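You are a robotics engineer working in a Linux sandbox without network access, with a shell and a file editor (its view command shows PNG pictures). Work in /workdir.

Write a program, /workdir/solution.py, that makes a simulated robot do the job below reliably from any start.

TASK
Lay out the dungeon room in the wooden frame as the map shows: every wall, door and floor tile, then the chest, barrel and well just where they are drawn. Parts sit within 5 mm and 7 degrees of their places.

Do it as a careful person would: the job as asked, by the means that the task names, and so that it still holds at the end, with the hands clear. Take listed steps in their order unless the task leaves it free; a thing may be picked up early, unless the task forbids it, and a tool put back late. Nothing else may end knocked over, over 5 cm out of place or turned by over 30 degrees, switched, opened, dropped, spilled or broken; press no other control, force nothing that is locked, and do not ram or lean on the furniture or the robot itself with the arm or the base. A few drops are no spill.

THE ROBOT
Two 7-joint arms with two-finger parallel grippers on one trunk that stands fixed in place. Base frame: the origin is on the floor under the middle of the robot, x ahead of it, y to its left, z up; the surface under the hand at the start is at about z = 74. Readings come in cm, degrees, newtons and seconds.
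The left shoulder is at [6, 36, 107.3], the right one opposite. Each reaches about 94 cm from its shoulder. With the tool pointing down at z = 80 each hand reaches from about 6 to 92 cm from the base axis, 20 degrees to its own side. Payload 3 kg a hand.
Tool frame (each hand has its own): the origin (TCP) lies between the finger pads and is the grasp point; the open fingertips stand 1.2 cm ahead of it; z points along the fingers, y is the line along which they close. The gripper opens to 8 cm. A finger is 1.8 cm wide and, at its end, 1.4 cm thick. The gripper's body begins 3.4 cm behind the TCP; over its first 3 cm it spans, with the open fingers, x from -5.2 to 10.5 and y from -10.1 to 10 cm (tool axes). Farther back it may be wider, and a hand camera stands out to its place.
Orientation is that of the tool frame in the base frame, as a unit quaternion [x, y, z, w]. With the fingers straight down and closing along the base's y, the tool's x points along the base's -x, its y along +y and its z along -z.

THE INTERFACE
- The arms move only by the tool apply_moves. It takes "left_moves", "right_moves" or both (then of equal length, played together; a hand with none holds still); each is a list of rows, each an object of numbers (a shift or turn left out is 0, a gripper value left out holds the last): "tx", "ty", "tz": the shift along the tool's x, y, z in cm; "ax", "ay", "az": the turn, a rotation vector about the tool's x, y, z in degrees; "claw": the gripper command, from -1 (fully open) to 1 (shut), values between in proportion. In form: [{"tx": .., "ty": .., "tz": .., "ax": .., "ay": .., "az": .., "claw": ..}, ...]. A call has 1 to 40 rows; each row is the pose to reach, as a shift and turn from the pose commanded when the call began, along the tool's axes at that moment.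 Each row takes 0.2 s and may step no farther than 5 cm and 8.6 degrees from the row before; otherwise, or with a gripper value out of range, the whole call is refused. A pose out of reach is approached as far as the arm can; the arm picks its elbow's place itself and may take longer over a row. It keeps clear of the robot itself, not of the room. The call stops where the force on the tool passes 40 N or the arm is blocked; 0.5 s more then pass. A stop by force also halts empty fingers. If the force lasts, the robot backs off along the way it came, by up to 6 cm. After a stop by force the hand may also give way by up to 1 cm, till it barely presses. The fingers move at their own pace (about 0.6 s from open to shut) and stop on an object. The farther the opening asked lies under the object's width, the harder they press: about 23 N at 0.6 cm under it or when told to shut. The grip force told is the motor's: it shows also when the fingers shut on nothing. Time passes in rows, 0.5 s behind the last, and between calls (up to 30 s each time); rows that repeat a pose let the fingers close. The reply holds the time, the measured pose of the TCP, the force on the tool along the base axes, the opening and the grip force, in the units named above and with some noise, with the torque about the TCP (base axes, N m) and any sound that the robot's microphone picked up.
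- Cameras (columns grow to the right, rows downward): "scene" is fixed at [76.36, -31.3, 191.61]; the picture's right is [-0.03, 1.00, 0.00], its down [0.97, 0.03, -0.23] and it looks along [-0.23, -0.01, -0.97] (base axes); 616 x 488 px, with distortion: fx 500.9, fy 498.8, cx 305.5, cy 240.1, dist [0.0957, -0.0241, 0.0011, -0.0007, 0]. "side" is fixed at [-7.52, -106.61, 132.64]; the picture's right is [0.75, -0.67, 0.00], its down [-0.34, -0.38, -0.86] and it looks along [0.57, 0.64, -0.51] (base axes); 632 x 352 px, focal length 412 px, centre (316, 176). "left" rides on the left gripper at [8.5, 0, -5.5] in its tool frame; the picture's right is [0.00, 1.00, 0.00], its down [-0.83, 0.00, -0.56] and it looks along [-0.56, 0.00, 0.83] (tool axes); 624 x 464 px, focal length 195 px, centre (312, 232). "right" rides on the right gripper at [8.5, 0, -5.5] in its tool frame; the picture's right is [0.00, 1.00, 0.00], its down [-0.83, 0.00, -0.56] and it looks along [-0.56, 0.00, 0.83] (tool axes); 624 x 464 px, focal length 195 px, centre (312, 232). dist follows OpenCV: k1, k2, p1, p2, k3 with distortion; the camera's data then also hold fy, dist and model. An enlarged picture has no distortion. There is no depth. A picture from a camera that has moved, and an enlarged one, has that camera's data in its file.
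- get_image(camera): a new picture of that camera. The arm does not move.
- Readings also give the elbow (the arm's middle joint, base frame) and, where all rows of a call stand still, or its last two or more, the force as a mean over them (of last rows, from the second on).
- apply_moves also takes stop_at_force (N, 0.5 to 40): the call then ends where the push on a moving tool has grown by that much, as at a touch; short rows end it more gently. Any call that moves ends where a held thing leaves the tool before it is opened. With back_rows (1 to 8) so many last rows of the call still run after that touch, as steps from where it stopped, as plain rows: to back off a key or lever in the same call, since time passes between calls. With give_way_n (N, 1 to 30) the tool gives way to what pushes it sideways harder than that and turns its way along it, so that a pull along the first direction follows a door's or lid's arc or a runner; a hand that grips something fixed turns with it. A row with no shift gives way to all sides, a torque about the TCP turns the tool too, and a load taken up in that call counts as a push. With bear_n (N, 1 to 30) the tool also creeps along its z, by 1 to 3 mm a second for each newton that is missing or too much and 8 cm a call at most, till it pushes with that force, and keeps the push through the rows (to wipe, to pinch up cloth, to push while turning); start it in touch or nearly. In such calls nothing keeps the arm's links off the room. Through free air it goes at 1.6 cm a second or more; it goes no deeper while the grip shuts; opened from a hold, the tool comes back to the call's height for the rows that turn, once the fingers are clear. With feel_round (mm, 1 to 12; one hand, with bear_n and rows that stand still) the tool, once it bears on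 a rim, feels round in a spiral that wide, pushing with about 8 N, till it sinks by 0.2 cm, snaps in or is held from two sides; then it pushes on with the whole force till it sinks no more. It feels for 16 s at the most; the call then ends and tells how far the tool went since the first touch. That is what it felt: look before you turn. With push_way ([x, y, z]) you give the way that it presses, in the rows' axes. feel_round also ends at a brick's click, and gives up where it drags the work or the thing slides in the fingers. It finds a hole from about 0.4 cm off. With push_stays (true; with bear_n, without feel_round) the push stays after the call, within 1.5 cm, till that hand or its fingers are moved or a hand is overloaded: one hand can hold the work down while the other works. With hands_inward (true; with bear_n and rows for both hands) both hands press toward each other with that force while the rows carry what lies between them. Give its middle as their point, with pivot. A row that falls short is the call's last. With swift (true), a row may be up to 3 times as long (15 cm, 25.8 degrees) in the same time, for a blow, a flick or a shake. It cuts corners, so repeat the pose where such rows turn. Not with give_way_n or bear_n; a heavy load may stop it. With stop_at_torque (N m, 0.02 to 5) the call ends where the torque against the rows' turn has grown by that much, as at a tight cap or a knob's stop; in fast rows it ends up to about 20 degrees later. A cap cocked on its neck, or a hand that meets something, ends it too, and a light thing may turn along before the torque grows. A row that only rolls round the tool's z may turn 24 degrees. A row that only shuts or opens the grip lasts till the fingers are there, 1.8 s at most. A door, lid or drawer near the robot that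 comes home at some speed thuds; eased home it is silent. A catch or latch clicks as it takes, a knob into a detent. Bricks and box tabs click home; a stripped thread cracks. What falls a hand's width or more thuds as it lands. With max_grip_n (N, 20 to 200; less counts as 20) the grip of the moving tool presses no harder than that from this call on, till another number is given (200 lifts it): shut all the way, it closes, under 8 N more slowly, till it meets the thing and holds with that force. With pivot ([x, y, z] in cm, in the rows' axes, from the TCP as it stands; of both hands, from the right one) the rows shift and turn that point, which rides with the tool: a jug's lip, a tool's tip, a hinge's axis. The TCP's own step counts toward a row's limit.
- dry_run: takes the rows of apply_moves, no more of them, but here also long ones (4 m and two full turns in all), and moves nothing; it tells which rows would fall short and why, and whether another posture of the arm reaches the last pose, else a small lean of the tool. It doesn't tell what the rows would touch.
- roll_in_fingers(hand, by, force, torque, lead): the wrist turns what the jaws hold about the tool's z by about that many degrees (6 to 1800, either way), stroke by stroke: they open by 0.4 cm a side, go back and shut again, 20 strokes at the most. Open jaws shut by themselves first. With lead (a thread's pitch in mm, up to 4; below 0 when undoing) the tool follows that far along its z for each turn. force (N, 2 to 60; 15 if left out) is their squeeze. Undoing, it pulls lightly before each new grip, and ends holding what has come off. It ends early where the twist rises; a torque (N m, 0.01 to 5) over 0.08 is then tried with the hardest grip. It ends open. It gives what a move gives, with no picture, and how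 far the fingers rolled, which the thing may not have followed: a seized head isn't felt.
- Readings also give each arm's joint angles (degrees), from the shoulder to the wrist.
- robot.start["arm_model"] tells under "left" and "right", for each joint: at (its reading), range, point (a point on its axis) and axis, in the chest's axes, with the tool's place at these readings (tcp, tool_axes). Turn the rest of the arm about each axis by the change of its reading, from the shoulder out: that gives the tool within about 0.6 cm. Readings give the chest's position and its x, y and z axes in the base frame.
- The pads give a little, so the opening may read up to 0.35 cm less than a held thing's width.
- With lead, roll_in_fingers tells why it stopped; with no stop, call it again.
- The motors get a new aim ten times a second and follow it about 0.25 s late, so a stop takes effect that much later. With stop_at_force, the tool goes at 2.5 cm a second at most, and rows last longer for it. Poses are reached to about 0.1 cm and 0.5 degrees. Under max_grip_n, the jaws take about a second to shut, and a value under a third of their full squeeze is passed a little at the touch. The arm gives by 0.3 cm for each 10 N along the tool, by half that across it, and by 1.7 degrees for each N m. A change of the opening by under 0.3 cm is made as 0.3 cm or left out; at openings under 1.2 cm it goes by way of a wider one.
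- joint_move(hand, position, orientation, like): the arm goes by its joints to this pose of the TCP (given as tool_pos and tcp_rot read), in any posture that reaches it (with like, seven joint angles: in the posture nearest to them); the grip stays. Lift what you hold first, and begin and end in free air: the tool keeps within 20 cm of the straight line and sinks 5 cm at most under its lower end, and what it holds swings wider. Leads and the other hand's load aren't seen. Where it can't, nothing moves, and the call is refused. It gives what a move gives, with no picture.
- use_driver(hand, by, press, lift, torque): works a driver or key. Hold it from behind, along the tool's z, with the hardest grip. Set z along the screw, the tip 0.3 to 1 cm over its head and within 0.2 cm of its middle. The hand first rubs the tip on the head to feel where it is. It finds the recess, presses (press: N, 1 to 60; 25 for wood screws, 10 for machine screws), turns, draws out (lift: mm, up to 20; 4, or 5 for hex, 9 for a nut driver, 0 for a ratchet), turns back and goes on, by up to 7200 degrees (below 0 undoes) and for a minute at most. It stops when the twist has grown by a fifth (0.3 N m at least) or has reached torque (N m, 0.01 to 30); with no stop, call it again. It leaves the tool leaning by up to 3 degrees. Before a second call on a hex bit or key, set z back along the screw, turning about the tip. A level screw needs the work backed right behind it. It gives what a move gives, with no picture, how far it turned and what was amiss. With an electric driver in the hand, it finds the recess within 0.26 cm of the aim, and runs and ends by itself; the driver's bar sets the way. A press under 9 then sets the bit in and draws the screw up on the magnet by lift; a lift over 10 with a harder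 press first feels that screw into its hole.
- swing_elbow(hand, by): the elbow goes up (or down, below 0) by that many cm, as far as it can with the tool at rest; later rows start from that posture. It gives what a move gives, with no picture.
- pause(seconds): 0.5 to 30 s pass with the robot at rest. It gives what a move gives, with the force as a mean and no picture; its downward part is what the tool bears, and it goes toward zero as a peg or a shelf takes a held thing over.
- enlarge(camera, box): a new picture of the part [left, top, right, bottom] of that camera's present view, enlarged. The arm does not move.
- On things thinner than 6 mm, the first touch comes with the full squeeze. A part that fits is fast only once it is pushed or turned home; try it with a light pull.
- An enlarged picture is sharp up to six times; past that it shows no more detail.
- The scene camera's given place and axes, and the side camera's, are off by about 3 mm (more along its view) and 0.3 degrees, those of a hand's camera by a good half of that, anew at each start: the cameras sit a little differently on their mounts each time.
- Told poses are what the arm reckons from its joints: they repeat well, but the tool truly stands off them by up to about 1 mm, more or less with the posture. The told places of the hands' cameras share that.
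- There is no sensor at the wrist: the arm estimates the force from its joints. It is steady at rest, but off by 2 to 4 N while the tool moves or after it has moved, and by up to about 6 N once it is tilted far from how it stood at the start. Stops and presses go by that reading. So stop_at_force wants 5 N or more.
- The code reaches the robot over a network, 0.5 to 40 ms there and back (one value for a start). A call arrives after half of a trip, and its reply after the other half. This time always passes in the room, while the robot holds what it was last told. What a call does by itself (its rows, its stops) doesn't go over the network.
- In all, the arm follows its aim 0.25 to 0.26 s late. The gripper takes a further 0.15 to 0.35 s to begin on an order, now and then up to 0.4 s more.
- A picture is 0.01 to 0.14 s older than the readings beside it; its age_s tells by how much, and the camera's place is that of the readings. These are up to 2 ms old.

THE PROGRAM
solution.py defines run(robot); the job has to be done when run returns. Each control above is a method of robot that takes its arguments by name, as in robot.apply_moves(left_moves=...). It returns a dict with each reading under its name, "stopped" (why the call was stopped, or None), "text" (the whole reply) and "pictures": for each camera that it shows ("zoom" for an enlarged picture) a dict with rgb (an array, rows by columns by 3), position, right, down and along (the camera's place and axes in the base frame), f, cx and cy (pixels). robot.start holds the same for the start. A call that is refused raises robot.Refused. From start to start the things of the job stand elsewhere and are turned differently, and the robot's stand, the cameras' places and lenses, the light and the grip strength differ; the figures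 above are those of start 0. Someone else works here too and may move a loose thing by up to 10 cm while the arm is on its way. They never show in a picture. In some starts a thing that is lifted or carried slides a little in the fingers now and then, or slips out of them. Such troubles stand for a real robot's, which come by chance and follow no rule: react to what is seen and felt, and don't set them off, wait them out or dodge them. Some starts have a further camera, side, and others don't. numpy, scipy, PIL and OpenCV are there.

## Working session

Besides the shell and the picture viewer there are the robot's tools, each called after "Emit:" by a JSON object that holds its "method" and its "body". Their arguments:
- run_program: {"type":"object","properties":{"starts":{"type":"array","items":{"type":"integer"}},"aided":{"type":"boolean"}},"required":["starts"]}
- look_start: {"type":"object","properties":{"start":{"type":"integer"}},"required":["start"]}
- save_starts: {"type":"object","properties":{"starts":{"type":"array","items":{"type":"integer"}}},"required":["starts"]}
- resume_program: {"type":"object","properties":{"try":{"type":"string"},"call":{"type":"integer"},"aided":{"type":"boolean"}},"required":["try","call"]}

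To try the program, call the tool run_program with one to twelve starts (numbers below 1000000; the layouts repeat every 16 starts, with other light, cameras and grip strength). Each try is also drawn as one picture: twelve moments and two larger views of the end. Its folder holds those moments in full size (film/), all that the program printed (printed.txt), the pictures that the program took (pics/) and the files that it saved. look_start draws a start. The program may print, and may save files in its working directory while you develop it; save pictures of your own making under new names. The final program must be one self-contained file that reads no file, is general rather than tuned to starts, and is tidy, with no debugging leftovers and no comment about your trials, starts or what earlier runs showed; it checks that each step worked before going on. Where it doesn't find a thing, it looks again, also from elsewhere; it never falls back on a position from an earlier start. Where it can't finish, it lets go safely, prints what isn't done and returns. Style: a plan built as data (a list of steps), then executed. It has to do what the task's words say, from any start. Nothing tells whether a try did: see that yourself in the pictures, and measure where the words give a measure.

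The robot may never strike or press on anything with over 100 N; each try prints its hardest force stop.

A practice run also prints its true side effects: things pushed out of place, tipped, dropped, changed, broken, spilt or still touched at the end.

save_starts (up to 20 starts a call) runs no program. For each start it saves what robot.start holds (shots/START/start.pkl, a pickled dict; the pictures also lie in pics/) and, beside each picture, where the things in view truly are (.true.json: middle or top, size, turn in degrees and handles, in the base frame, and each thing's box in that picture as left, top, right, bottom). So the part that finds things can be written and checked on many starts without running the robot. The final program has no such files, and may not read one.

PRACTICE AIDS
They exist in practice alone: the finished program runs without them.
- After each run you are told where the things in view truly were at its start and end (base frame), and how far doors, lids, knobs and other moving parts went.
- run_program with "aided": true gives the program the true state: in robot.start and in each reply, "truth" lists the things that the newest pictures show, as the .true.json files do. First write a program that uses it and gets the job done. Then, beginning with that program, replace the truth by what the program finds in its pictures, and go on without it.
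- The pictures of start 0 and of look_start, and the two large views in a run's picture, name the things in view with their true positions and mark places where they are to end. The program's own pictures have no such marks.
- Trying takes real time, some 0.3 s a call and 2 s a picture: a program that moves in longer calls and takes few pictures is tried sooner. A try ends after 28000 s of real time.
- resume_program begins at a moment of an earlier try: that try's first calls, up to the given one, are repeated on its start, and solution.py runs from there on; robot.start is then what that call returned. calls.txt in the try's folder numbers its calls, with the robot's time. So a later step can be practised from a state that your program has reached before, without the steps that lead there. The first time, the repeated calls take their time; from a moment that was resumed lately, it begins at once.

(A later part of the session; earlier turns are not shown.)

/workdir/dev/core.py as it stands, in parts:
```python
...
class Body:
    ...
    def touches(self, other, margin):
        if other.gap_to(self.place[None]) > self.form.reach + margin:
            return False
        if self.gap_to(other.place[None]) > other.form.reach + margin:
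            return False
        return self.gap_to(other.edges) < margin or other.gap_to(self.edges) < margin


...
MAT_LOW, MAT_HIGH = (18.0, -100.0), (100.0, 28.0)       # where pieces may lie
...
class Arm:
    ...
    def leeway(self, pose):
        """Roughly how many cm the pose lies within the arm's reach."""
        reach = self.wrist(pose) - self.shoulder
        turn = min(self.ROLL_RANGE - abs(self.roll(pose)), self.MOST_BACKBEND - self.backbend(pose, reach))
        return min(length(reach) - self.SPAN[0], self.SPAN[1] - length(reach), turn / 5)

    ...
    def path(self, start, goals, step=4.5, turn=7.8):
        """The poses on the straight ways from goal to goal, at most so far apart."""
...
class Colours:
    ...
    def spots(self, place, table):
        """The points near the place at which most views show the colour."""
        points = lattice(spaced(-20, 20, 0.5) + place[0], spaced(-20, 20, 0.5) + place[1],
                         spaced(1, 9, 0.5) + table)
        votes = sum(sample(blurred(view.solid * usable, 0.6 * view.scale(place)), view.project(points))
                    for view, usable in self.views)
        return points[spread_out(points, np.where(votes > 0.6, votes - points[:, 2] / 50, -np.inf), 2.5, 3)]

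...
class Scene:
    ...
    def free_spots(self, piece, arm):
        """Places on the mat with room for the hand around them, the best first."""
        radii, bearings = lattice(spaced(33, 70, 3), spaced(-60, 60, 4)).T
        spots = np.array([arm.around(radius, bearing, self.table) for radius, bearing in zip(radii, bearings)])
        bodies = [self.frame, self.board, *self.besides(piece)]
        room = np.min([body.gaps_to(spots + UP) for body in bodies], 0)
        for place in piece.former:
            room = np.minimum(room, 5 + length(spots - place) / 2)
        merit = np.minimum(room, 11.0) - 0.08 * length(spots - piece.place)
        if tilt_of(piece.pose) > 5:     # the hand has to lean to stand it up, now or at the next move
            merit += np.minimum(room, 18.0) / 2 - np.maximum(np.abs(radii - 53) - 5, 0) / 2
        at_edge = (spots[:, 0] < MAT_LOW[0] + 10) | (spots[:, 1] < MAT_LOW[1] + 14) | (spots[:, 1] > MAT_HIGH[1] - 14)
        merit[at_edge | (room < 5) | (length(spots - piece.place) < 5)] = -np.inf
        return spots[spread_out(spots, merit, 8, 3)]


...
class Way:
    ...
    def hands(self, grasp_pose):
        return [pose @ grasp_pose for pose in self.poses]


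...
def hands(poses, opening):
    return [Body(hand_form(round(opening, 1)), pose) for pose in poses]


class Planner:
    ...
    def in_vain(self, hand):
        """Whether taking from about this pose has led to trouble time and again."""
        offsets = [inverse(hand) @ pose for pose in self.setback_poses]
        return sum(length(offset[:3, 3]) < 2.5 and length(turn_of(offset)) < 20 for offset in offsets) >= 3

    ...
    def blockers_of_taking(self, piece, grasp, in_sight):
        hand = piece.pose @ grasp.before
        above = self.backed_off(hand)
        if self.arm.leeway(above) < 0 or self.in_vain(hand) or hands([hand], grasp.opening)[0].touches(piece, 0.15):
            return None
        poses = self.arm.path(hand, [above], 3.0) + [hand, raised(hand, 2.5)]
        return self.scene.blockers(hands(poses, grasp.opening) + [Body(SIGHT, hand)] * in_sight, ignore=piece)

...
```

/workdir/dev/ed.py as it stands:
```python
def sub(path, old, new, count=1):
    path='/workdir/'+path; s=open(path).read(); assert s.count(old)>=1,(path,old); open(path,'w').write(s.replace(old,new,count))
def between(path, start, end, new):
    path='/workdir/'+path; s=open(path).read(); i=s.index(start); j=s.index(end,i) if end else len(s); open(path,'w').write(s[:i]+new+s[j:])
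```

```bash
cd /workdir && cat src/l_job.py; cat dev/wrap.py
```

```text
# ---------------------------------------------------------------------------- executing the plan

class Job:
    """Always does the first step of the plan that is not done; a step may come undone again."""

    def __init__(self, worker, plan):
        self.worker, self.scene, self.plan = worker, worker.scene, plan
        self.lays = [step for step in plan if isinstance(step, Lay)]
        self.pieces = {}            # for each Lay, the piece that was put there
        self.doubts = []            # places that have to be inspected
        self.tried, self.finished = set(), set()
        self.attempts = Counter()   # for each step, while so many pieces are laid
        self.actions = {Recover: self.recover, Survey: self.survey, Tidy: self.tidy, Lay: self.lay,
                        Push: self.push, KeepInReach: self.keep_in_reach, Check: self.check}

    def is_done(self, step):
        match step:
            case Recover():
                return not (self.worker.hold or self.doubts)
            case Survey():
                return not self.missing()
            case Tidy():
                return not self.scene.astray()
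            case Lay():
                return self.pieces.get(step) in self.scene.laid
            case Push(lay):
                return self.is_done(lay) and self.pieces[lay].is_at(self.goal(lay), 0.36, 0.3, 5)
        return step in self.finished

    def undone(self):
        return [step for step in self.plan if not self.is_done(step)]

    def goal(self, lay):
        return self.scene.in_frame(lay.place)

    def wanted(self):
        return Counter(lay.kind for lay in self.lays if not self.is_done(lay))

    def stock(self):
        return Counter(piece.kind for piece in self.scene.loose)

    def missing(self):
        return self.wanted() - self.stock()

    def surplus(self):
        return self.stock() - self.wanted()

    def execute(self):
        while undone := self.undone():
            step = undone[0]
            self.tried.add(step)
            self.attempts[step, len(self.scene.laid)] += 1
            if self.attempts[step, len(self.scene.laid)] > step.patience:
                raise Stuck(f"{step} failed too often")
            try:
                self.actions[type(step)](step)
            except (Trouble, self.worker.arm.robot.Refused) as trouble:
                print(f"{step}: {trouble}")
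                if getattr(trouble, "place", None) is not None:
                    self.doubts.append(trouble.place)
            self.accept()

    def accept(self):
        """Count the pieces as laid that are seen to lie where a step has tried to put them."""
        for lay in self.lays:
            bounds = (FINGER_ROOM + 1, 0.7, 15) if Push(lay) in self.plan else IN_PLACE
            for piece in self.scene.loose:
                if (lay in self.tried and not self.is_done(lay) and piece.kind == lay.kind
                        and piece.is_at(self.goal(lay), *bounds)):
                    self.scene.loose.remove(piece)
                    self.scene.laid.append(piece)
                    self.pieces = {other: own for other, own in self.pieces.items() if own is not piece}
                    self.pieces[lay] = piece

    def recover(self, _):
        if self.worker.hold:
            return self.worker.lay_down()
        self.worker.rise()
        place = self.doubts[0]
        self.doubts = [other for other in self.doubts if length((other - place)[:2]) > 6]
        self.worker.inspect(place)

    def survey(self, step):
        """Look over the whole mat, and again at what is unclear; inspect what may be missing."""
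        worker, scene = self.worker, self.scene
        views = worker.look_over_mat((0, 6, -6)[(self.attempts[step, len(scene.laid)] - 1) % 3])
        for side in (1, -1, 0):
            scene.recognise(views)
            unclear = [piece for piece in scene.loose if piece.kind is None or piece.doubtful
                       or (side < 0 and self.missing() and piece.kind in self.surplus())]
            if not side or not (unclear or self.missing()):
                break
            views += filter(None, [worker.look_at_faces(piece, side) for piece in unclear])
        for piece in unclear:           # a kind that does not show is the one that is left over
            kinds = [kind for kind in self.missing() if FORMS[kind] is piece.form]
            if piece.kind is None and not piece.doubtful and len(kinds) == 1:
                piece.kind = kinds[0]
        if missing := self.missing():
            strangers = joined(sorted((piece for piece in scene.loose if piece.kind == kind),
                                      key=attrgetter("match"))[:count] for kind, count in self.surplus().items())
            scene.loose = [piece for piece in scene.loose if piece not in strangers]
            scene.lost = [Body(FORMS[kind], np.eye(4), kind) for kind in missing.elements()]
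            self.doubts += [piece.place for piece in strangers or [scene.frame]]

    def tidy(self, _):
        self.worker.set_aside(max(self.scene.astray(), key=attrgetter("bottom")))

    def lay(self, step):
        worker = self.worker
        pieces = [piece for piece in self.scene.loose if piece.kind == step.kind]
        move = worker.planner.best_move(pieces, ways_in(step, self.scene))
        if move is None:
            worker.set_aside(max(pieces, key=lambda piece: worker.arm.leeway(hand_pose(piece.place))))
        elif move.blockers:
            worker.set_aside(move.blockers[0])
        else:
            worker.carry_out(move)

    def push(self, step):
        self.worker.push(self.pieces[step.lay], self.goal(step.lay))

    def keep_in_reach(self, step):
        finished = Scene(self.scene.frame.pose, self.scene.board.pose)
        finished.laid = [Body(FORMS[lay.kind], self.goal(lay)) for lay in self.lays if lay.kind not in PROPS]
        planner = Planner(finished, self.worker.arm)
        prop = next(piece for piece in self.scene.loose if piece.kind == step.kind)
        if planner.best_move([prop], planner.ways_aside(prop)):
            self.finished.add(step)
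        else:
            self.worker.set_aside(prop)

    def check(self, step):
        for prop in [piece for piece in self.scene.laid if piece.kind in PROPS]:
            self.scene.lose(prop)
        self.worker.inspect(self.scene.frame.place)
        self.accept()
        if self.undone()[0] == step:
            self.finished.add(step)


def run(robot):
    arm, job = Arm(robot, "right"), None
    try:
        other = Arm(robot, "left")
        other.move(hand_pose((32, min(other.pose[1, 3], 20), 112)), hand_pose((30, 34, 112)))
        eye = Eye(robot, arm)
        scene, drawing = orient(arm, eye)
        job = Job(Worker(arm, eye, scene), build_plan(drawing))
        job.execute()
        print("The room is laid out.")
    except (Stuck, robot.Refused) as reason:
        print(f"Stopped: {reason}. Not done:", "; ".join(map(str, job.undone())) if job else "everything")
    with suppress(Trouble, robot.Refused):
        if job and job.worker.hold:
            job.worker.put_down_here()
    arm.move(at_height(arm.pose, max(arm.pose[2, 3], TABLE_ABOUT + 16)), hand_pose((45, -36, 102)))


# ---- development logging (not part of the final program)
import pickle, time, traceback, io, base64, zlib
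np.set_printoptions(suppress=True, linewidth=200, precision=2)
_out=open('log.txt','w'); _log=[]; _S={'n':0,'clock':0,'calls':0}; _snaps=[]; _RESUME=None
def P(*a): print(f"[{_S['clock']:.0f} p{_S['n']-1}]",*a,file=_out,flush=True)
def _p(T): return np.r_[T[:3,3],turn_of(T)].round(2)
def _q(T): return f'({T[0,3]:.1f},{T[1,3]:.1f},{T[2,3]:.1f} y{yaw_of(T):.0f} t{tilt_of(T):.0f})'
def _wrap(cls,name,after=None,before=None):
    f=getattr(cls,name)
    def g(*a,**k):
        if before: before(*a,**k)
        t=time.time(); r=f(*a,**k)
        if after: after(r,time.time()-t,*a,**k)
        return r
    setattr(cls,name,g)
def _note(r,t,arm,reply):
    _S['clock']=reply.get('clock',0); _S['reply']=reply
    if r: P('  STOP',r[:110],arm.pose[:3,3],reply.get(arm.hand+'_ft_force'),arm.opening)
    if 'sound' in reply.get('text','') or 'thud' in reply.get('text',''): P('  SOUND',[l for l in reply['text'].split('\n') if 'sound' in l or 'thud' in l])
_wrap(Arm,'note',_note)
def _look(v,t,eye,*a):
    v.n=_S['n']; _S['n']+=1
    _log.append(dict(tag='view',n=v.n,opening=v.opening,pic=dict(rgb=cv2.imencode('.png',v.rgb.astype(np.uint8))[1],f=v.focal,cx=v.centre[0]+.5,cy=v.centre[1]+.5,right=v.told[:3,0],down=v.told[:3,1],along=v.told[:3,2],position=v.told[:3,3])))
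_wrap(Eye,'look',_look)
def _mv(r,t,arm,*g,**k):
    if r=='the hand fell short': P('  SHORT',_p(g[-1]),_p(arm.pose),_S['reply'].get(arm.hand+'_joint angles'),_S['reply']['text'][:200])
_wrap(Arm,'move',_mv)
_wrap(Arm,'grip',lambda r,t,arm,o:P('  grip',round(o,2),'->',arm.opening,_S['reply'].get(arm.hand+'_finger_force'),_S['reply'].get(arm.hand+'_ft_force')))
_wrap(Arm,'reaches',lambda r,t,arm,*g:r or P('  dry run refuses',g[-1][:3,3],arm.angles(g[-1]),round(arm.leeway(g[-1]),1),'from',arm.pose[:3,3],arm.angles(arm.pose),_S['dry'][:400]))
def _state(sc): return dict(laid=[(p.kind,p.pose) for p in sc.laid],loose=[(p.kind,p.pose) for p in sc.loose],lost=[(p.kind,p.pose) for p in sc.lost])
def _rec(r,t,sc,views):
    P(f'recognise {t:.0f}s',len(sc.loose),' '.join(f'{p.kind}{"?"*int(p.doubtful)}({p.place[0]:.1f},{p.place[1]:.1f},{yaw_of(p.pose):.0f}{"T"*int(tilt_of(p.pose)>5)})' for p in sc.loose))
    _log.append(dict(tag='survey',views=[v.n for v in views],**_state(sc)))
_wrap(Scene,'recognise',_rec)
def _rev0(sc,relief,place):
    _S['rev']={p:p.pose for p in sc.laid+sc.loose+sc.lost}
    _log.append(dict(tag='revise',views=[v.n for v in relief.views],place=place,**_state(sc)))
    P('  through',[(p.kind,round(relief.seen_through(p)/len(p.form.faces[0]),3)) for p in sc.laid+sc.loose if relief.seen_through(p)>0.03*len(p.form.faces[0])])
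_wrap(Scene,'revise',lambda r,t,sc,rel,pl:P(f' REVISE {t:.0f}s at',pl.round(1),[v.n for v in rel.views],[f'{p.kind}{_q(w)}->{_q(p.pose)}' for p,w in _S['rev'].items() if p.pose is not w],'lost',[p.kind for p in sc.lost]),_rev0)
def _fit(r,t,sc,p,views,*o):
    if len(views)==1 and o[:1]!=((0.25,0.15),):
        d=inverse(_S['was'])@p.pose; P(f'  fit {r:.2f} moved',_p(d)[[0,1,5]]); _log.append(dict(tag='fit',view=views[0].n,kind=p.kind,was=_S['was'],pose=p.pose,loose=[(q.kind,q.pose) for q in sc.besides(p)],laid=[(q.kind,q.pose) for q in sc.laid]))
_wrap(Scene,'fit',_fit,lambda sc,p,*a:_S.update(was=p.pose))
_wrap(Skin,'__init__',lambda r,t,s,v,p:setattr(s,'ref',(v.n,p.pose)))
def _find(r,t,s,v,p,m,*a,**k):
    P(f'  skin {r[1]:.2f} in hand axes',_p(inverse(v.hand)@r[0]@inverse(p.pose)@v.hand),'at',_p(inverse(_S['job'].scene.frame.pose)@r[0]))
    _log.append(dict(tag='skin',ref=s.ref,view=v.n,kind=p.kind,was=p.pose,pose=r[0],like=r[1],held=m is Skin.IN_FINGERS[0]))
_wrap(Skin,'find',_find)
def _co(w,m):
    a=w.arm; P(' MOVE',m.piece.kind,_q(m.piece.pose),'hand',a.angles(m.piece.pose@m.grasp.pose).round(),'->',_q(m.way.poses[-1]),a.angles(m.way.poses[-1]@m.grasp.pose).round(),f'w{m.grasp.width:.2f} c{m.grasp.cost:.1f} s{m.grasp.skew},{m.grasp.sweep} way{m.way.cost:.1f}','' if m.way.precise else 'ASIDE')
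_wrap(Worker,'carry_out',None,_co)
_wrap(Worker,'seat',lambda r,t,j,way,*a:P('  seat',r,_p(inverse(way.poses[-1])@j.hold.piece.pose),_S['reply'].get('right_ft_force')))
for _n in ('recover','survey','tidy','lay','push','keep_in_reach','check'):
    _wrap(Job,_n,None,lambda j,s:P('STEP',f"#{len(_snaps)-1}",s,'j',np.round(j.worker.arm.joints[:3]),'off',j.worker.arm.offset))
_wrap(Arm,'unwind',lambda r,t,a:P('  UNWOUND',a.joints),lambda a:P('  UNWIND',a.joints))
_wrap(Planner,'drag',lambda r,t,p,b:P('  DRAG',b.kind,round(t),r and (p.arm.angles(r.hand),r.shift,p.arm.leeway(r.hand),[b.kind for b in r.blockers])))
_wrap(Scene,'search_by_colour',lambda r,t,s,p,*a:P('  colour',p.kind,round(r[0],2),r[1] is not None and _q(r[1])))
def _cf(r,t,c,pose,*a):
    if len(c.views)==1: P('  colour fit',round(r[0],2),_p(inverse(pose)@r[1])); _log.append(dict(tag='colour',view=c.views[0][0].n,form=[k for k,f in FORMS.items() if f is c.prop_form][0],was=pose,pose=r[1]))
_wrap(Colours,'fitted',_cf)
def _ov(r,t,c,pose,views):
    if views is c.views: P('  colour in hand',round(r,2)); _log.append(dict(tag='colour',view=c.views[0][0].n,form=[k for k,f in FORMS.items() if f is c.prop_form][0],was=pose,pose=pose))
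_wrap(Colours,'overlap',_ov)
class _Pk(pickle.Pickler):
    def persistent_id(self,o):
        if isinstance(o,(Form,type)):
            for k,v in globals().items():
                if v is o and not k.startswith('_') and (isinstance(o,Form) or o.__module__==Job.__module__): return k
class _Up(pickle.Unpickler):
    def persistent_load(self,k): return globals()[k]
def _snap(job):
    _S['job']=job; w=job.worker; f=io.BytesIO()
    _Pk(f).dump(dict(job={k:v for k,v in vars(job).items() if k not in('worker','actions')},setbacks=w.planner.setbacks,hold=w.hold,shoulder=w.arm.shoulder,eye=dict(mount=w.eye.mount,correction=w.eye.correction,whole=dict(rgb=np.zeros(w.eye.whole['rgb'].shape,np.uint8),**{k:w.eye.whole[k] for k in('f','cx','cy')}))))
    _snaps.append((_S['calls'],_S['clock'],zlib.compress(f.getvalue())))
_wrap(Job,'execute',None,_snap)
_wrap(Job,'accept',lambda r,t,j:_snap(j))
_ti=Trouble.__init__
def _tinit(self,*a): _ti(self,*a); P('TROUBLE',*a)
Trouble.__init__=_tinit
class _Proxy:
    def __init__(s,r): s.r=r; s.start=r.start; s.Refused=r.Refused
    def __getattr__(s,n):
        def f(**k):
            try: r=getattr(s.r,n)(**k)
            except s.Refused as e: P('REFUSED',n,e); raise
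            if n=='dry_run': _S['dry']=r['text']
            _S['calls']+=1
            return r
        return f
def _resumed(robot):
    d=_Up(io.BytesIO(zlib.decompress(base64.b64decode(_RESUME[1])))).load(); _S['calls']=_RESUME[0]
    arm=Arm.__new__(Arm); arm.robot,arm.hand,arm.shoulder,arm.offset=robot,'right',d['shoulder'],np.zeros(3); arm.home=hand_pose(arm.around(45,0,104)); arm.note(robot.start)
    eye=Eye.__new__(Eye); vars(eye).update(d['eye'],robot=robot,arm=arm)
    w=Worker(arm,eye,d['job']['scene']); w.planner.setbacks,w.hold=d['setbacks'],d['hold']
    job=Job(w,d['job']['plan']); vars(job).update(d['job']); job.attempts.clear(); _S['job']=job
    _hook(job)
    try: job.execute(); print('done')
    except Stuck as e: print('Stuck',e)
    arm.move(at_height(arm.pose,90),hand_pose((45,-36,102)))
def _hook(job): pass
_run=run
def run(robot):
    t=time.time()
    try: (_resumed if _RESUME else _run)(_Proxy(robot))
    except Exception: P(traceback.format_exc()); raise
    finally:
        j=_S.get('job'); P('real time',round(time.time()-t),'peak MB',__import__('resource').getrusage(0).ru_maxrss//1024)
        if j: pickle.dump(dict(log=_log,snaps=_snaps,mount=j.worker.eye.mount,correction=j.worker.eye.correction,frame=j.scene.frame.pose,board=j.scene.board.pose,end=_state(j.scene)),open('log.pkl','wb'))
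```

```bash
cd /workdir && cat > /tmp/e.py <<'EOF'
import sys; sys.path.insert(0,'dev')
from ed import sub
sub('src/h_scene.py','''        at_edge = (spots[:, 0] < MAT_LOW[0] + 10) | (spots[:, 1] < MAT_LOW[1] + 14) | (spots[:, 1] > MAT_HIGH[1] - 14)
''','''        x, y, _ = spots.T
        at_edge = (x < MAT_LOW[0] + 10) | (y < MAT_LOW[1] + 14) | (y > MAT_HIGH[1] - 14)
''')
sub('src/i_moves.py','''        if self.arm.leeway(above) < 0 or self.in_vain(hand) or hands([hand], grasp.opening)[0].touches(piece, 0.15):
            return None
''','''        if self.arm.leeway(above) < 0 or self.in_vain(hand):
            return None
        if hands([hand], grasp.opening)[0].touches(piece, 0.15):
            return None
''')
EOF
python /tmp/e.py && dev/mk.sh && python -m pyflakes dev/core.py 2>&1 | head
```

```text
2651 dev/core.py
python3.13: No module named pyflakes
```

Emit:
{"method": "run_program", "body": {"starts": [100,101,102,103,104,105,106,107,108,109]}}

```text
start 100: the program ran to its end; ended at 697 s after 396 calls; force stops 0; side effects: none; picture: runs/033_start100/film.png
truly, at the start (base frame, cm): flagstone tile middle [40.0, -41.5, 74.4], turned 19.0 degrees; iron grate tile middle [49.2, -60.0, 74.4], turned 164.0 degrees; flagstone tile middle [68.4, -14.6, 74.4], turned -152.0 degrees; flagstone tile middle [34.8, -65.0, 74.4], turned -41.0 degrees; straight wall tile middle [42.5, -25.9, 76.9], turned -39.0 degrees; double door corner tile middle [61.8, -53.9, 76.9], turned -13.0 degrees; blind corner tile middle [71.1, 7.5, 76.9], turned 166.0 degrees; straight wall tile middle [70.7, -61.4, 76.9], turned 176.0 degrees; straight wall tile middle [78.8, -6.3, 76.9], turned -3.0 degrees; door wall tile middle [59.2, -84.2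, 76.9], turned -101.0 degrees; straight wall tile middle [37.8, -11.0, 76.9], turned -48.0 degrees; straight wall tile middle [80.8, -74.3, 76.9], turned 59.0 degrees; straight wall tile middle [60.3, -5.8, 76.9], turned 22.0 degrees; blind corner tile middle [41.0, -50.5, 76.9], turned -61.0 degrees; door wall tile middle [52.3, 8.7, 76.9], turned -63.0 degrees; blind corner tile middle [68.5, -70.2, 76.9], turned 43.0 degrees
truly, at the end (base frame, cm): flagstone tile middle [58.7, -34.5, 75.3], turned 91.0 degrees; iron grate tile middle [63.8, -39.6, 75.3], turned -180.0 degrees; flagstone tile middle [63.8, -34.5, 75.3], turned -180.0 degrees; flagstone tile middle [58.7, -39.6, 75.3], turned 0.0 degrees; straight wall tile middle [68.9, -34.6, 77.8], turned -90.0 degrees; double door corner tile middle [68.8, -29.5, 77.8], turned -91.0 degrees; blind corner tile middle [53.5, -29.4, 77.8], turned 0.0 degrees; straight wall tile middle [68.9, -39.7, 77.8], turned -90.0 degrees; straight wall tile middle [58.6, -29.4, 77.8], turned 0.0 degrees; door wall tile middle [63.7, -44.8, 77.8], turned 180.0 degrees; straight wall tile middle [58.7, -44.7, 77.8], turned 180.0 degrees; straight wall tile middle [53.6, -39.6, 77.8], turned 90.0 degrees; straight wall tile middle [63.7, -29.4, 77.8], turned 0.0 degrees; blind corner tile middle [53.5, -44.7, 77.8], turned 90.0 degrees; door wall tile middle [53.5, -34.5, 77.8], turned 90.0 degrees; blind corner tile middle [68.8, -44.8, 77.8], turned 180.0 degrees
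The room is laid out.

start 101: the program ran to its end; ended at 738 s after 411 calls; force stops 0; side effects: none; picture: runs/033_start101/film.png
truly, at the start (base frame, cm): flagstone tile middle [48.4, -31.0, 74.4], turned -3.0 degrees; iron grate tile middle [57.1, -57.0, 74.4], turned -20.0 degrees; flagstone tile middle [77.0, -17.1, 74.4], turned -151.0 degrees; flagstone tile middle [70.1, -54.7, 74.4], turned 64.0 degrees; straight wall tile middle [46.0, -41.0, 76.9], turned -49.0 degrees; double door corner tile middle [81.6, -72.6, 76.9], turned 12.0 degrees; blind corner tile middle [65.1, -18.6, 76.9], turned 46.0 degrees; straight wall tile middle [66.9, -77.0, 76.9], turned -171.0 degrees; straight wall tile middle [39.6, -9.7, 76.9], turned 177.0 degrees; door wall tile middle [45.0, -52.9, 76.9], turned -180.0 degrees; straight wall tile middle [69.6, 4.4, 76.9], turned -172.0 degrees; straight wall tile middle [68.8, -68.5, 76.9], turned -37.0 degrees; straight wall tile middle [61.4, 10.0, 76.9], turned -87.0 degrees; blind corner tile middle [79.2, -58.1, 76.9], turned -14.0 degrees; door wall tile middle [85.7, -0.1, 76.9], turned 146.0 degrees; blind corner tile middle [57.0, -80.9, 76.9], turned -137.0 degrees
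truly, at the end (base frame, cm): flagstone tile middle [63.7, -39.6, 75.3], turned -180.0 degrees; iron grate tile middle [68.8, -39.6, 75.3], turned -90.0 degrees; flagstone tile middle [68.8, -34.5, 75.3], turned -180.0 degrees; flagstone tile middle [63.7, -34.5, 75.3], turned 90.0 degrees; straight wall tile middle [73.9, -39.6, 77.8], turned -90.0 degrees; double door corner tile middle [73.8, -29.4, 77.8], turned -90.0 degrees; blind corner tile middle [58.6, -44.7, 77.8], turned 90.0 degrees; straight wall tile middle [63.7, -44.8, 77.8], turned 180.0 degrees; straight wall tile middle [63.6, -29.4, 77.8], turned 0.0 degrees; door wall tile middle [68.8, -44.8, 77.8], turned 180.0 degrees; straight wall tile middle [68.7, -29.4, 77.8], turned 0.0 degrees; straight wall tile middle [73.9, -34.5, 77.8], turned -90.0 degrees; straight wall tile middle [58.6, -39.6, 77.8], turned 90.0 degrees; blind corner tile middle [73.9, -44.7, 77.8], turned 180.0 degrees; door wall tile middle [58.6, -34.5, 77.8], turned 90.0 degrees; blind corner tile middle [58.6, -29.4, 77.8], turned 0.0 degrees
The room is laid out.

start 102: the program ran to its end; ended at 767 s after 426 calls; force stops 0; side effects: none; picture: runs/033_start102/film.png
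truly, at the start (base frame, cm): flagstone tile middle [40.0, -21.1, 74.4], turned -1.0 degrees; iron grate tile middle [39.7, -65.0, 74.4], turned 92.0 degrees; flagstone tile middle [72.0, -15.3, 74.4], turned -105.0 degrees; flagstone tile middle [49.2, -62.2, 74.4], turned -52.0 degrees; straight wall tile middle [39.3, -33.3, 76.9], turned 145.0 degrees; double door corner tile middle [66.5, -71.8, 76.9], turned 18.0 degrees; blind corner tile middle [62.1, -15.7, 76.9], turned -48.0 degrees; straight wall tile middle [62.5, -60.2, 76.9], turned 92.0 degrees; straight wall tile middle [90.4, -6.3, 76.9], turned 122.0 degrees; door wall tile middle [29.3, -58.2, 76.9], turned -49.0 degrees; straight wall tile middle [60.4, -5.1, 76.9], turned -84.0 degrees; straight wall tile middle [71.7, -57.6, 76.9], turned -139.0 degrees; straight wall tile middle [51.8, -10.3, 76.9], turned -57.0 degrees; blind corner tile middle [83.7, -74.1, 76.9], turned 112.0 degrees; door wall tile middle [70.1, -1.9, 76.9], turned -15.0 degrees; blind corner tile middle [50.3, -82.1, 76.9], turned 63.0 degrees
truly, at the end (base frame, cm): flagstone tile middle [63.9, -34.5, 75.3], turned 0.0 degrees; iron grate tile middle [63.8, -39.6, 75.3], turned 90.0 degrees; flagstone tile middle [58.7, -39.6, 75.3], turned -180.0 degrees; flagstone tile middle [58.7, -34.5, 75.3], turned -89.0 degrees; straight wall tile middle [58.7, -29.3, 77.8], turned 0.0 degrees; double door corner tile middle [68.9, -29.5, 77.8], turned -90.0 degrees; blind corner tile middle [68.9, -44.7, 77.8], turned 180.0 degrees; straight wall tile middle [58.7, -44.7, 77.8], turned 180.0 degrees; straight wall tile middle [53.6, -39.6, 77.8], turned 90.0 degrees; door wall tile middle [53.6, -34.5, 77.8], turned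 90.0 degrees; straight wall tile middle [69.0, -34.6, 77.8], turned -90.0 degrees; straight wall tile middle [68.9, -39.6, 77.8], turned -90.0 degrees; straight wall tile middle [63.8, -29.4, 77.8], turned 0.0 degrees; blind corner tile middle [53.6, -29.4, 77.8], turned 0.0 degrees; door wall tile middle [63.8, -44.7, 77.8], turned 180.0 degrees; blind corner tile middle [53.6, -44.7, 77.8], turned 90.0 degrees
The room is laid out.

start 103: the program ran to its end; ended at 957 s after 546 calls; force stops 0; side effects: none; picture: runs/033_start103/film.png
truly, at the start (base frame, cm): flagstone tile middle [38.5, -24.5, 74.4], turned 80.0 degrees; iron grate tile middle [43.9, -41.3, 74.4], turned 178.0 degrees; flagstone tile middle [52.5, -4.0, 74.4], turned 154.0 degrees; flagstone tile middle [32.5, -66.8, 74.4], turned 27.0 degrees; straight wall tile middle [59.4, -17.6, 76.9], turned 144.0 degrees; double door corner tile middle [38.8, -32.7, 76.9], turned 3.0 degrees; blind corner tile middle [62.5, -4.2, 76.9], turned 22.0 degrees; straight wall tile middle [52.3, -73.2, 76.9], turned 151.0 degrees; straight wall tile middle [70.5, -15.0, 76.9], turned -4.0 degrees; door wall tile middle [71.4, -54.5, 76.9], turned -114.0 degrees; straight wall tile middle [83.8, -8.0, 76.9], turned 151.0 degrees; straight wall tile middle [43.8, -59.8, 76.9], turned -152.0 degrees; straight wall tile middle [49.1, 6.8, 76.9], turned 17.0 degrees; blind corner tile middle [66.9, -65.3, 76.9], turned -135.0 degrees; door wall tile middle [74.8, 5.3, 76.9], turned -89.0 degrees; blind corner tile middle [57.3, -61.8, 76.9], turned -58.0 degrees
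truly, at the end (base frame, cm): flagstone tile middle [58.7, -39.7, 75.3], turned -90.0 degrees; iron grate tile middle [63.8, -39.7, 75.3], turned 180.0 degrees; flagstone tile middle [63.9, -34.6, 75.3], turned -180.0 degrees; flagstone tile middle [58.8, -34.5, 75.3], turned 0.0 degrees; straight wall tile middle [69.0, -34.6, 77.8], turned -90.0 degrees; double door corner tile middle [68.8, -29.5, 77.8], turned -90.0 degrees; blind corner tile middle [53.6, -29.5, 77.8], turned -1.0 degrees; straight wall tile middle [58.7, -29.4, 77.8], turned 0.0 degrees; straight wall tile middle [69.0, -39.7, 77.8], turned -90.0 degrees; door wall tile middle [63.8, -44.8, 77.8], turned -180.0 degrees; straight wall tile middle [53.6, -39.6, 77.8], turned 89.0 degrees; straight wall tile middle [58.7, -44.8, 77.8], turned 180.0 degrees; straight wall tile middle [63.8, -29.4, 77.8], turned 0.0 degrees; blind corner tile middle [68.9, -44.7, 77.8], turned -180.0 degrees; door wall tile middle [53.6, -34.5, 77.8], turned 89.0 degrees; blind corner tile middle [53.5, -44.7, 77.8], turned 89.0 degrees
the flagstone at (2.5, 2.5): something by the flagstone has moved
the flagstone at (2.5, 2.5): the flagstone slipped out of the fingers
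the grate at (2.5, -2.5): the grate slipped out of the fingers
picking up what fell: the grate slipped out of the fingers
The room is laid out.

start 104: the program ran to its end; ended at 1286 s after 754 calls; force stops 0; side effects: none; picture: runs/033_start104/film.png
truly, at the start (base frame, cm): flagstone tile middle [56.0, 2.7, 74.4], turned 61.0 degrees; iron grate tile middle [47.7, -77.5, 74.4], turned -27.0 degrees; flagstone tile middle [43.5, 4.8, 74.4], turned 62.0 degrees; flagstone tile middle [43.5, -63.2, 74.4], turned -113.0 degrees; straight wall tile middle [61.7, -16.6, 76.9], turned 113.0 degrees; double door corner tile middle [56.5, -54.1, 76.9], turned 92.0 degrees; blind corner tile middle [63.0, 12.1, 76.9], turned -148.0 degrees; straight wall tile middle [68.5, -73.0, 76.9], turned -178.0 degrees; straight wall tile middle [37.1, -30.7, 76.9], turned -85.0 degrees; door wall tile middle [64.4, -87.4, 76.9], turned -90.0 degrees; straight wall tile middle [42.2, -16.1, 76.9], turned 176.0 degrees; straight wall tile middle [68.6, -53.3, 76.9], turned 163.0 degrees; straight wall tile middle [75.3, -5.9, 76.9], turned -166.0 degrees; blind corner tile middle [88.5, -66.0, 76.9], turned -166.0 degrees; door wall tile middle [52.6, -5.5, 76.9], turned 82.0 degrees; blind corner tile middle [58.8, -67.7, 76.9], turned 69.0 degrees
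truly, at the end (base frame, cm): flagstone tile middle [58.1, -34.3, 75.3], turned 0.0 degrees; iron grate tile middle [63.5, -37.9, 75.3], turned 0.0 degrees; flagstone tile middle [58.3, -39.4, 75.3], turned 89.0 degrees; flagstone tile middle [63.1, -32.8, 75.3], turned -90.0 degrees; straight wall tile middle [68.5, -34.2, 77.8], turned -86.0 degrees; double door corner tile middle [56.5, -54.1, 76.9], turned 92.0 degrees; blind corner tile middle [63.0, 12.1, 76.9], turned -148.0 degrees; straight wall tile middle [58.7, -44.6, 77.8], turned 180.0 degrees; straight wall tile middle [28.0, -12.3, 76.9], turned 0.0 degrees; door wall tile middle [64.4, -87.4, 76.9], turned -90.0 degrees; straight wall tile middle [50.1, 5.9, 76.9], turned 0.0 degrees; straight wall tile middle [69.0, -39.4, 77.8], turned -89.0 degrees; straight wall tile middle [75.3, -5.9, 76.9], turned -166.0 degrees; blind corner tile middle [88.5, -66.0, 76.9], turned -166.0 degrees; door wall tile middle [64.7, -43.9, 77.8], turned 151.0 degrees; blind corner tile middle [58.8, -67.7, 76.9], turned 69.0 degrees
the wall at (2.5, 7.6): the wall does not go down
recovering: the wall slipped out of the fingers
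the wall at (2.5, 7.6): the wall does not go down
the wall at (2.5, 7.6): the wall does not go down
the wall at (2.5, 7.6): the wall does not go down
the wall at (2.5, 7.6): the wall does not go down
the wall at (2.5, 7.6): the wall does not go down
the wall at (2.5, 7.6): the wall does not go down
the wall at (2.5, 7.6): the wall does not go down
the wall at (2.5, 7.6): the wall does not go down
the wall at (2.5, 7.6): the wall does not go down
Stopped: the wall at (2.5, 7.6) failed too often. Not done: the wall at (2.5, 7.6); the wall at (-2.5, 7.6); the wall at (-7.6, -2.5); the door at (-7.6, 2.5); the corner at (7.6, -7.6); the door corner at (7.6, 7.6); the corner at (-7.6, -7.6); the corner at (-7.6, 7.6); checking the walls; the chest at (2.6, 2.6); the barrel at (-2.6, 2.6); the well at (-2.6, -2.6); checking the room

start 105: the program ran to its end; ended at 714 s after 399 calls; force stops 0; side effects: none; picture: runs/033_start105/film.png
truly, at the start (base frame, cm): flagstone tile middle [33.8, -13.7, 74.4], turned 143.0 degrees; iron grate tile middle [47.7, -52.1, 74.4], turned -110.0 degrees; flagstone tile middle [70.9, 8.6, 74.4], turned -160.0 degrees; flagstone tile middle [50.0, -68.7, 74.4], turned -87.0 degrees; straight wall tile middle [80.8, 2.1, 76.9], turned 20.0 degrees; double door corner tile middle [38.5, -74.1, 76.9], turned -79.0 degrees; blind corner tile middle [68.8, -13.8, 76.9], turned -92.0 degrees; straight wall tile middle [77.6, -70.3, 76.9], turned -153.0 degrees; straight wall tile middle [51.8, -17.8, 76.9], turned -72.0 degrees; door wall tile middle [32.8, -50.4, 76.9], turned 112.0 degrees; straight wall tile middle [44.9, -27.2, 76.9], turned 85.0 degrees; straight wall tile middle [59.0, -56.0,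 76.9], turned -139.0 degrees; straight wall tile middle [50.5, 5.3, 76.9], turned -162.0 degrees; blind corner tile middle [67.7, -56.2, 76.9], turned 8.0 degrees; door wall tile middle [29.2, -2.7, 76.9], turned -71.0 degrees; blind corner tile middle [65.8, -82.8, 76.9], turned -101.0 degrees
truly, at the end (base frame, cm): flagstone tile middle [58.8, -34.5, 75.3], turned -179.0 degrees; iron grate tile middle [63.8, -39.6, 75.3], turned -89.0 degrees; flagstone tile middle [58.7, -39.6, 75.3], turned -89.0 degrees; flagstone tile middle [63.9, -34.5, 75.3], turned -89.0 degrees; straight wall tile middle [53.6, -39.6, 77.8], turned 90.0 degrees; double door corner tile middle [68.9, -29.4, 77.8], turned -90.0 degrees; blind corner tile middle [53.6, -44.7, 77.8], turned 90.0 degrees; straight wall tile middle [58.8, -29.4, 77.8], turned 0.0 degrees; straight wall tile middle [69.0, -34.5, 77.8], turned -90.0 degrees; door wall tile middle [53.6, -34.5, 77.8], turned 90.0 degrees; straight wall tile middle [58.7, -44.7, 77.8], turned 180.0 degrees; straight wall tile middle [68.9, -39.6, 77.8], turned -90.0 degrees; straight wall tile middle [63.9, -29.4, 77.8], turned 0.0 degrees; blind corner tile middle [68.9, -44.7, 77.8], turned 180.0 degrees; door wall tile middle [63.8, -44.7, 77.8], turned 180.0 degrees; blind corner tile middle [53.7, -29.4, 77.8], turned 0.0 degrees
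The room is laid out.

start 106: the program ran to its end; ended at 974 s after 563 calls; force stops 0; side effects: none; picture: runs/033_start106/film.png
truly, at the start (base frame, cm): flagstone tile middle [45.3, -5.8, 74.4], turned -98.0 degrees; iron grate tile middle [39.9, -23.9, 74.4], turned -8.0 degrees; flagstone tile middle [30.7, -31.6, 74.4], turned 16.0 degrees; flagstone tile middle [45.4, -70.8, 74.4], turned 50.0 degrees; straight wall tile middle [36.4, -10.2, 76.9], turned -167.0 degrees; double door corner tile middle [38.5, -55.8, 76.9], turned -107.0 degrees; blind corner tile middle [55.1, -16.5, 76.9], turned -107.0 degrees; straight wall tile middle [58.1, -63.7, 76.9], turned -146.0 degrees; straight wall tile middle [74.9, -7.8, 76.9], turned 175.0 degrees; door wall tile middle [48.7, -57.5, 76.9], turned -130.0 degrees; straight wall tile middle [64.7, -21.0, 76.9], turned -15.0 degrees; straight wall tile middle [67.5, -54.0, 76.9], turned -82.0 degrees; straight wall tile middle [59.2, -6.0, 76.9], turned 115.0 degrees; blind corner tile middle [64.0, -83.9, 76.9], turned 76.0 degrees; door wall tile middle [42.3, 6.3, 76.9], turned 176.0 degrees; blind corner tile middle [59.1, -73.4, 76.9], turned -132.0 degrees
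truly, at the end (base frame, cm): flagstone tile middle [63.8, -34.6, 75.3], turned -90.0 degrees; iron grate tile middle [63.8, -39.7, 75.3], turned 0.0 degrees; flagstone tile middle [58.7, -39.7, 75.3], turned 0.0 degrees; flagstone tile middle [58.6, -34.5, 75.3], turned 90.0 degrees; straight wall tile middle [53.6, -39.6, 77.8], turned 89.0 degrees; double door corner tile middle [68.8, -29.4, 77.8], turned -90.0 degrees; blind corner tile middle [53.6, -44.7, 77.8], turned 90.0 degrees; straight wall tile middle [58.7, -44.7, 77.8], turned 180.0 degrees; straight wall tile middle [58.7, -29.4, 77.8], turned 0.0 degrees; door wall tile middle [63.8, -44.8, 77.8], turned 180.0 degrees; straight wall tile middle [68.9, -34.4, 77.8], turned -90.0 degrees; straight wall tile middle [68.9, -39.5, 77.8], turned -90.0 degrees; straight wall tile middle [63.8, -29.5, 77.8], turned 0.0 degrees; blind corner tile middle [53.6, -29.4, 77.8], turned -1.0 degrees; door wall tile middle [53.5, -34.5, 77.8], turned 89.0 degrees; blind corner tile middle [68.9, -44.6, 77.8], turned 180.0 degrees
keeping the well in reach: the well was dragged, as it could not be taken where it lay
the corner at (7.6, -7.6): the corner slipped out of the fingers
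the barrel at (-2.6, 2.6): the barrel slipped out of the fingers
picking up what fell: the barrel is let go on its edge or side
picking up what fell: the barrel is let go on its edge or side
The room is laid out.

start 107: the program ran to its end; ended at 740 s after 409 calls; force stops 0; side effects: none; picture: runs/033_start107/film.png
truly, at the start (base frame, cm): flagstone tile middle [52.8, -20.4, 74.4], turned 84.0 degrees; iron grate tile middle [45.2, -70.6, 74.4], turned -105.0 degrees; flagstone tile middle [42.5, -34.7, 74.4], turned -174.0 degrees; flagstone tile middle [63.3, -81.7, 74.4], turned -12.0 degrees; straight wall tile middle [57.6, -8.6, 76.9], turned -125.0 degrees; double door corner tile middle [38.1, -44.2, 76.9], turned -14.0 degrees; blind corner tile middle [41.3, -4.0, 76.9], turned -153.0 degrees; straight wall tile middle [49.1, -61.5, 76.9], turned -101.0 degrees; straight wall tile middle [44.1, -21.8, 76.9], turned 164.0 degrees; door wall tile middle [60.5, -61.0, 76.9], turned 22.0 degrees; straight wall tile middle [73.6, -17.4, 76.9], turned 11.0 degrees; straight wall tile middle [59.1, -52.9, 76.9], turned 109.0 degrees; straight wall tile middle [82.5, -7.1, 76.9], turned 82.0 degrees; blind corner tile middle [72.7, -63.7, 76.9], turned -33.0 degrees; door wall tile middle [63.1, -0.5, 76.9], turned -79.0 degrees; blind corner tile middle [71.9, -75.2, 76.9], turned 123.0 degrees
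truly, at the end (base frame, cm): flagstone tile middle [63.7, -34.5, 75.3], turned 91.0 degrees; iron grate tile middle [63.8, -39.6, 75.3], turned -90.0 degrees; flagstone tile middle [58.7, -34.5, 75.3], turned -90.0 degrees; flagstone tile middle [58.7, -39.6, 75.3], turned 0.0 degrees; straight wall tile middle [63.7, -29.4, 77.8], turned 1.0 degrees; double door corner tile middle [68.8, -29.4, 77.8], turned -89.0 degrees; blind corner tile middle [53.5, -29.4, 77.8], turned 0.0 degrees; straight wall tile middle [58.7, -44.7, 77.8], turned 180.0 degrees; straight wall tile middle [58.6, -29.3, 77.8], turned 0.0 degrees; door wall tile middle [63.8, -44.7, 77.8], turned 180.0 degrees; straight wall tile middle [68.8, -34.5, 77.8], turned -90.0 degrees; straight wall tile middle [68.9, -39.6, 77.8], turned -90.0 degrees; straight wall tile middle [53.6, -39.5, 77.8], turned 90.0 degrees; blind corner tile middle [69.0, -44.7, 77.8], turned -180.0 degrees; door wall tile middle [53.6, -34.5, 77.8], turned 90.0 degrees; blind corner tile middle [53.6, -44.6, 77.8], turned 90.0 degrees
The room is laid out.

start 108: the program ran to its end; ended at 791 s after 469 calls; force stops 0; side effects: none; picture: runs/033_start108/film.png
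truly, at the start (base frame, cm): flagstone tile middle [78.9, -9.4, 74.4], turned -51.0 degrees; iron grate tile middle [69.1, -61.5, 74.4], turned 99.0 degrees; flagstone tile middle [52.1, -11.9, 74.4], turned -137.0 degrees; flagstone tile middle [40.6, -76.7, 74.4], turned 49.0 degrees; straight wall tile middle [67.4, 5.4, 76.9], turned 9.0 degrees; double door corner tile middle [35.4, -62.7, 76.9], turned -155.0 degrees; blind corner tile middle [54.0, -1.0, 76.9], turned 46.0 degrees; straight wall tile middle [54.9, -59.1, 76.9], turned -147.0 degrees; straight wall tile middle [41.2, -21.0, 76.9], turned -26.0 degrees; door wall tile middle [59.1, -82.0, 76.9], turned 10.0 degrees; straight wall tile middle [65.8, -19.4, 76.9], turned 79.0 degrees; straight wall tile middle [35.2, -49.7, 76.9], turned -75.0 degrees; straight wall tile middle [86.9, 1.9, 76.9], turned -142.0 degrees; blind corner tile middle [55.0, -70.8, 76.9], turned 149.0 degrees; door wall tile middle [39.8, -5.2, 76.9], turned -129.0 degrees; blind corner tile middle [75.6, -72.5, 76.9], turned 74.0 degrees
truly, at the end (base frame, cm): flagstone tile middle [58.7, -39.6, 75.3], turned 0.0 degrees; iron grate tile middle [63.8, -39.6, 75.3], turned 90.0 degrees; flagstone tile middle [63.8, -34.5, 75.3], turned -89.0 degrees; flagstone tile middle [58.7, -34.5, 75.3], turned 91.0 degrees; straight wall tile middle [58.7, -29.3, 77.8], turned 0.0 degrees; double door corner tile middle [68.9, -29.5, 77.8], turned -90.0 degrees; blind corner tile middle [53.6, -29.4, 77.8], turned 0.0 degrees; straight wall tile middle [68.9, -39.6, 77.8], turned -90.0 degrees; straight wall tile middle [63.8, -29.3, 77.8], turned 0.0 degrees; door wall tile middle [53.6, -34.5, 77.8], turned 90.0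 degrees; straight wall tile middle [68.9, -34.6, 77.8], turned -90.0 degrees; straight wall tile middle [58.7, -44.7, 77.8], turned 180.0 degrees; straight wall tile middle [53.6, -39.6, 77.8], turned 90.0 degrees; blind corner tile middle [68.8, -44.7, 77.8], turned -180.0 degrees; door wall tile middle [63.7, -44.7, 77.8], turned 180.0 degrees; blind corner tile middle [53.6, -44.6, 77.8], turned 90.0 degrees
the flagstone at (2.5, 2.5): the flagstone was not between the fingers
the door at (2.5, -7.6): the door slipped out of the fingers
The room is laid out.

start 109: the program ran to its end; ended at 710 s after 406 calls; force stops 0; side effects: none; picture: runs/033_start109/film.png
truly, at the start (base frame, cm): flagstone tile middle [73.1, -21.0, 74.4], turned -82.0 degrees; iron grate tile middle [33.3, -44.3, 74.4], turned -4.0 degrees; flagstone tile middle [37.1, -11.7, 74.4], turned -80.0 degrees; flagstone tile middle [73.1, -58.0, 74.4], turned -7.0 degrees; straight wall tile middle [73.1, -8.6, 76.9], turned -11.0 degrees; double door corner tile middle [46.1, -69.4, 76.9], turned -172.0 degrees; blind corner tile middle [78.9, -0.5, 76.9], turned -26.0 degrees; straight wall tile middle [64.4, -74.5, 76.9], turned 107.0 degrees; straight wall tile middle [51.3, -14.4, 76.9], turned 174.0 degrees; door wall tile middle [85.1, -70.9, 76.9], turned -145.0 degrees; straight wall tile middle [38.5, -25.6, 76.9], turned 127.0 degrees; straight wall tile middle [44.5, -46.3, 76.9], turned 103.0 degrees; straight wall tile middle [61.3, -7.9, 76.9], turned -164.0 degrees; blind corner tile middle [56.2, -59.3, 76.9], turned -167.0 degrees; door wall tile middle [56.8, 8.6, 76.9], turned 91.0 degrees; blind corner tile middle [64.5, -60.8,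 76.9], turned 12.0 degrees
truly, at the end (base frame, cm): flagstone tile middle [58.7, -34.5, 75.3], turned -90.0 degrees; iron grate tile middle [63.9, -39.6, 75.3], turned -90.0 degrees; flagstone tile middle [63.8, -34.5, 75.3], turned -90.0 degrees; flagstone tile middle [58.8, -39.7, 75.3], turned -90.0 degrees; straight wall tile middle [68.9, -34.5, 77.8], turned -90.0 degrees; double door corner tile middle [68.9, -29.4, 77.8], turned -90.0 degrees; blind corner tile middle [53.6, -29.4, 77.8], turned 0.0 degrees; straight wall tile middle [53.6, -39.5, 77.8], turned 90.0 degrees; straight wall tile middle [58.7, -44.8, 77.8], turned -180.0 degrees; door wall tile middle [53.6, -34.4, 77.8], turned 90.0 degrees; straight wall tile middle [58.7, -29.3, 77.8], turned 0.0 degrees; straight wall tile middle [69.0, -39.5, 77.8], turned -90.0 degrees; straight wall tile middle [63.8, -29.4, 77.8], turned 0.0 degrees; blind corner tile middle [68.9, -44.6, 77.8], turned -180.0 degrees; door wall tile middle [63.8, -44.7, 77.8], turned -180.0 degrees; blind corner tile middle [53.6, -44.6, 77.8], turned 90.0 degrees
The room is laid out.
```

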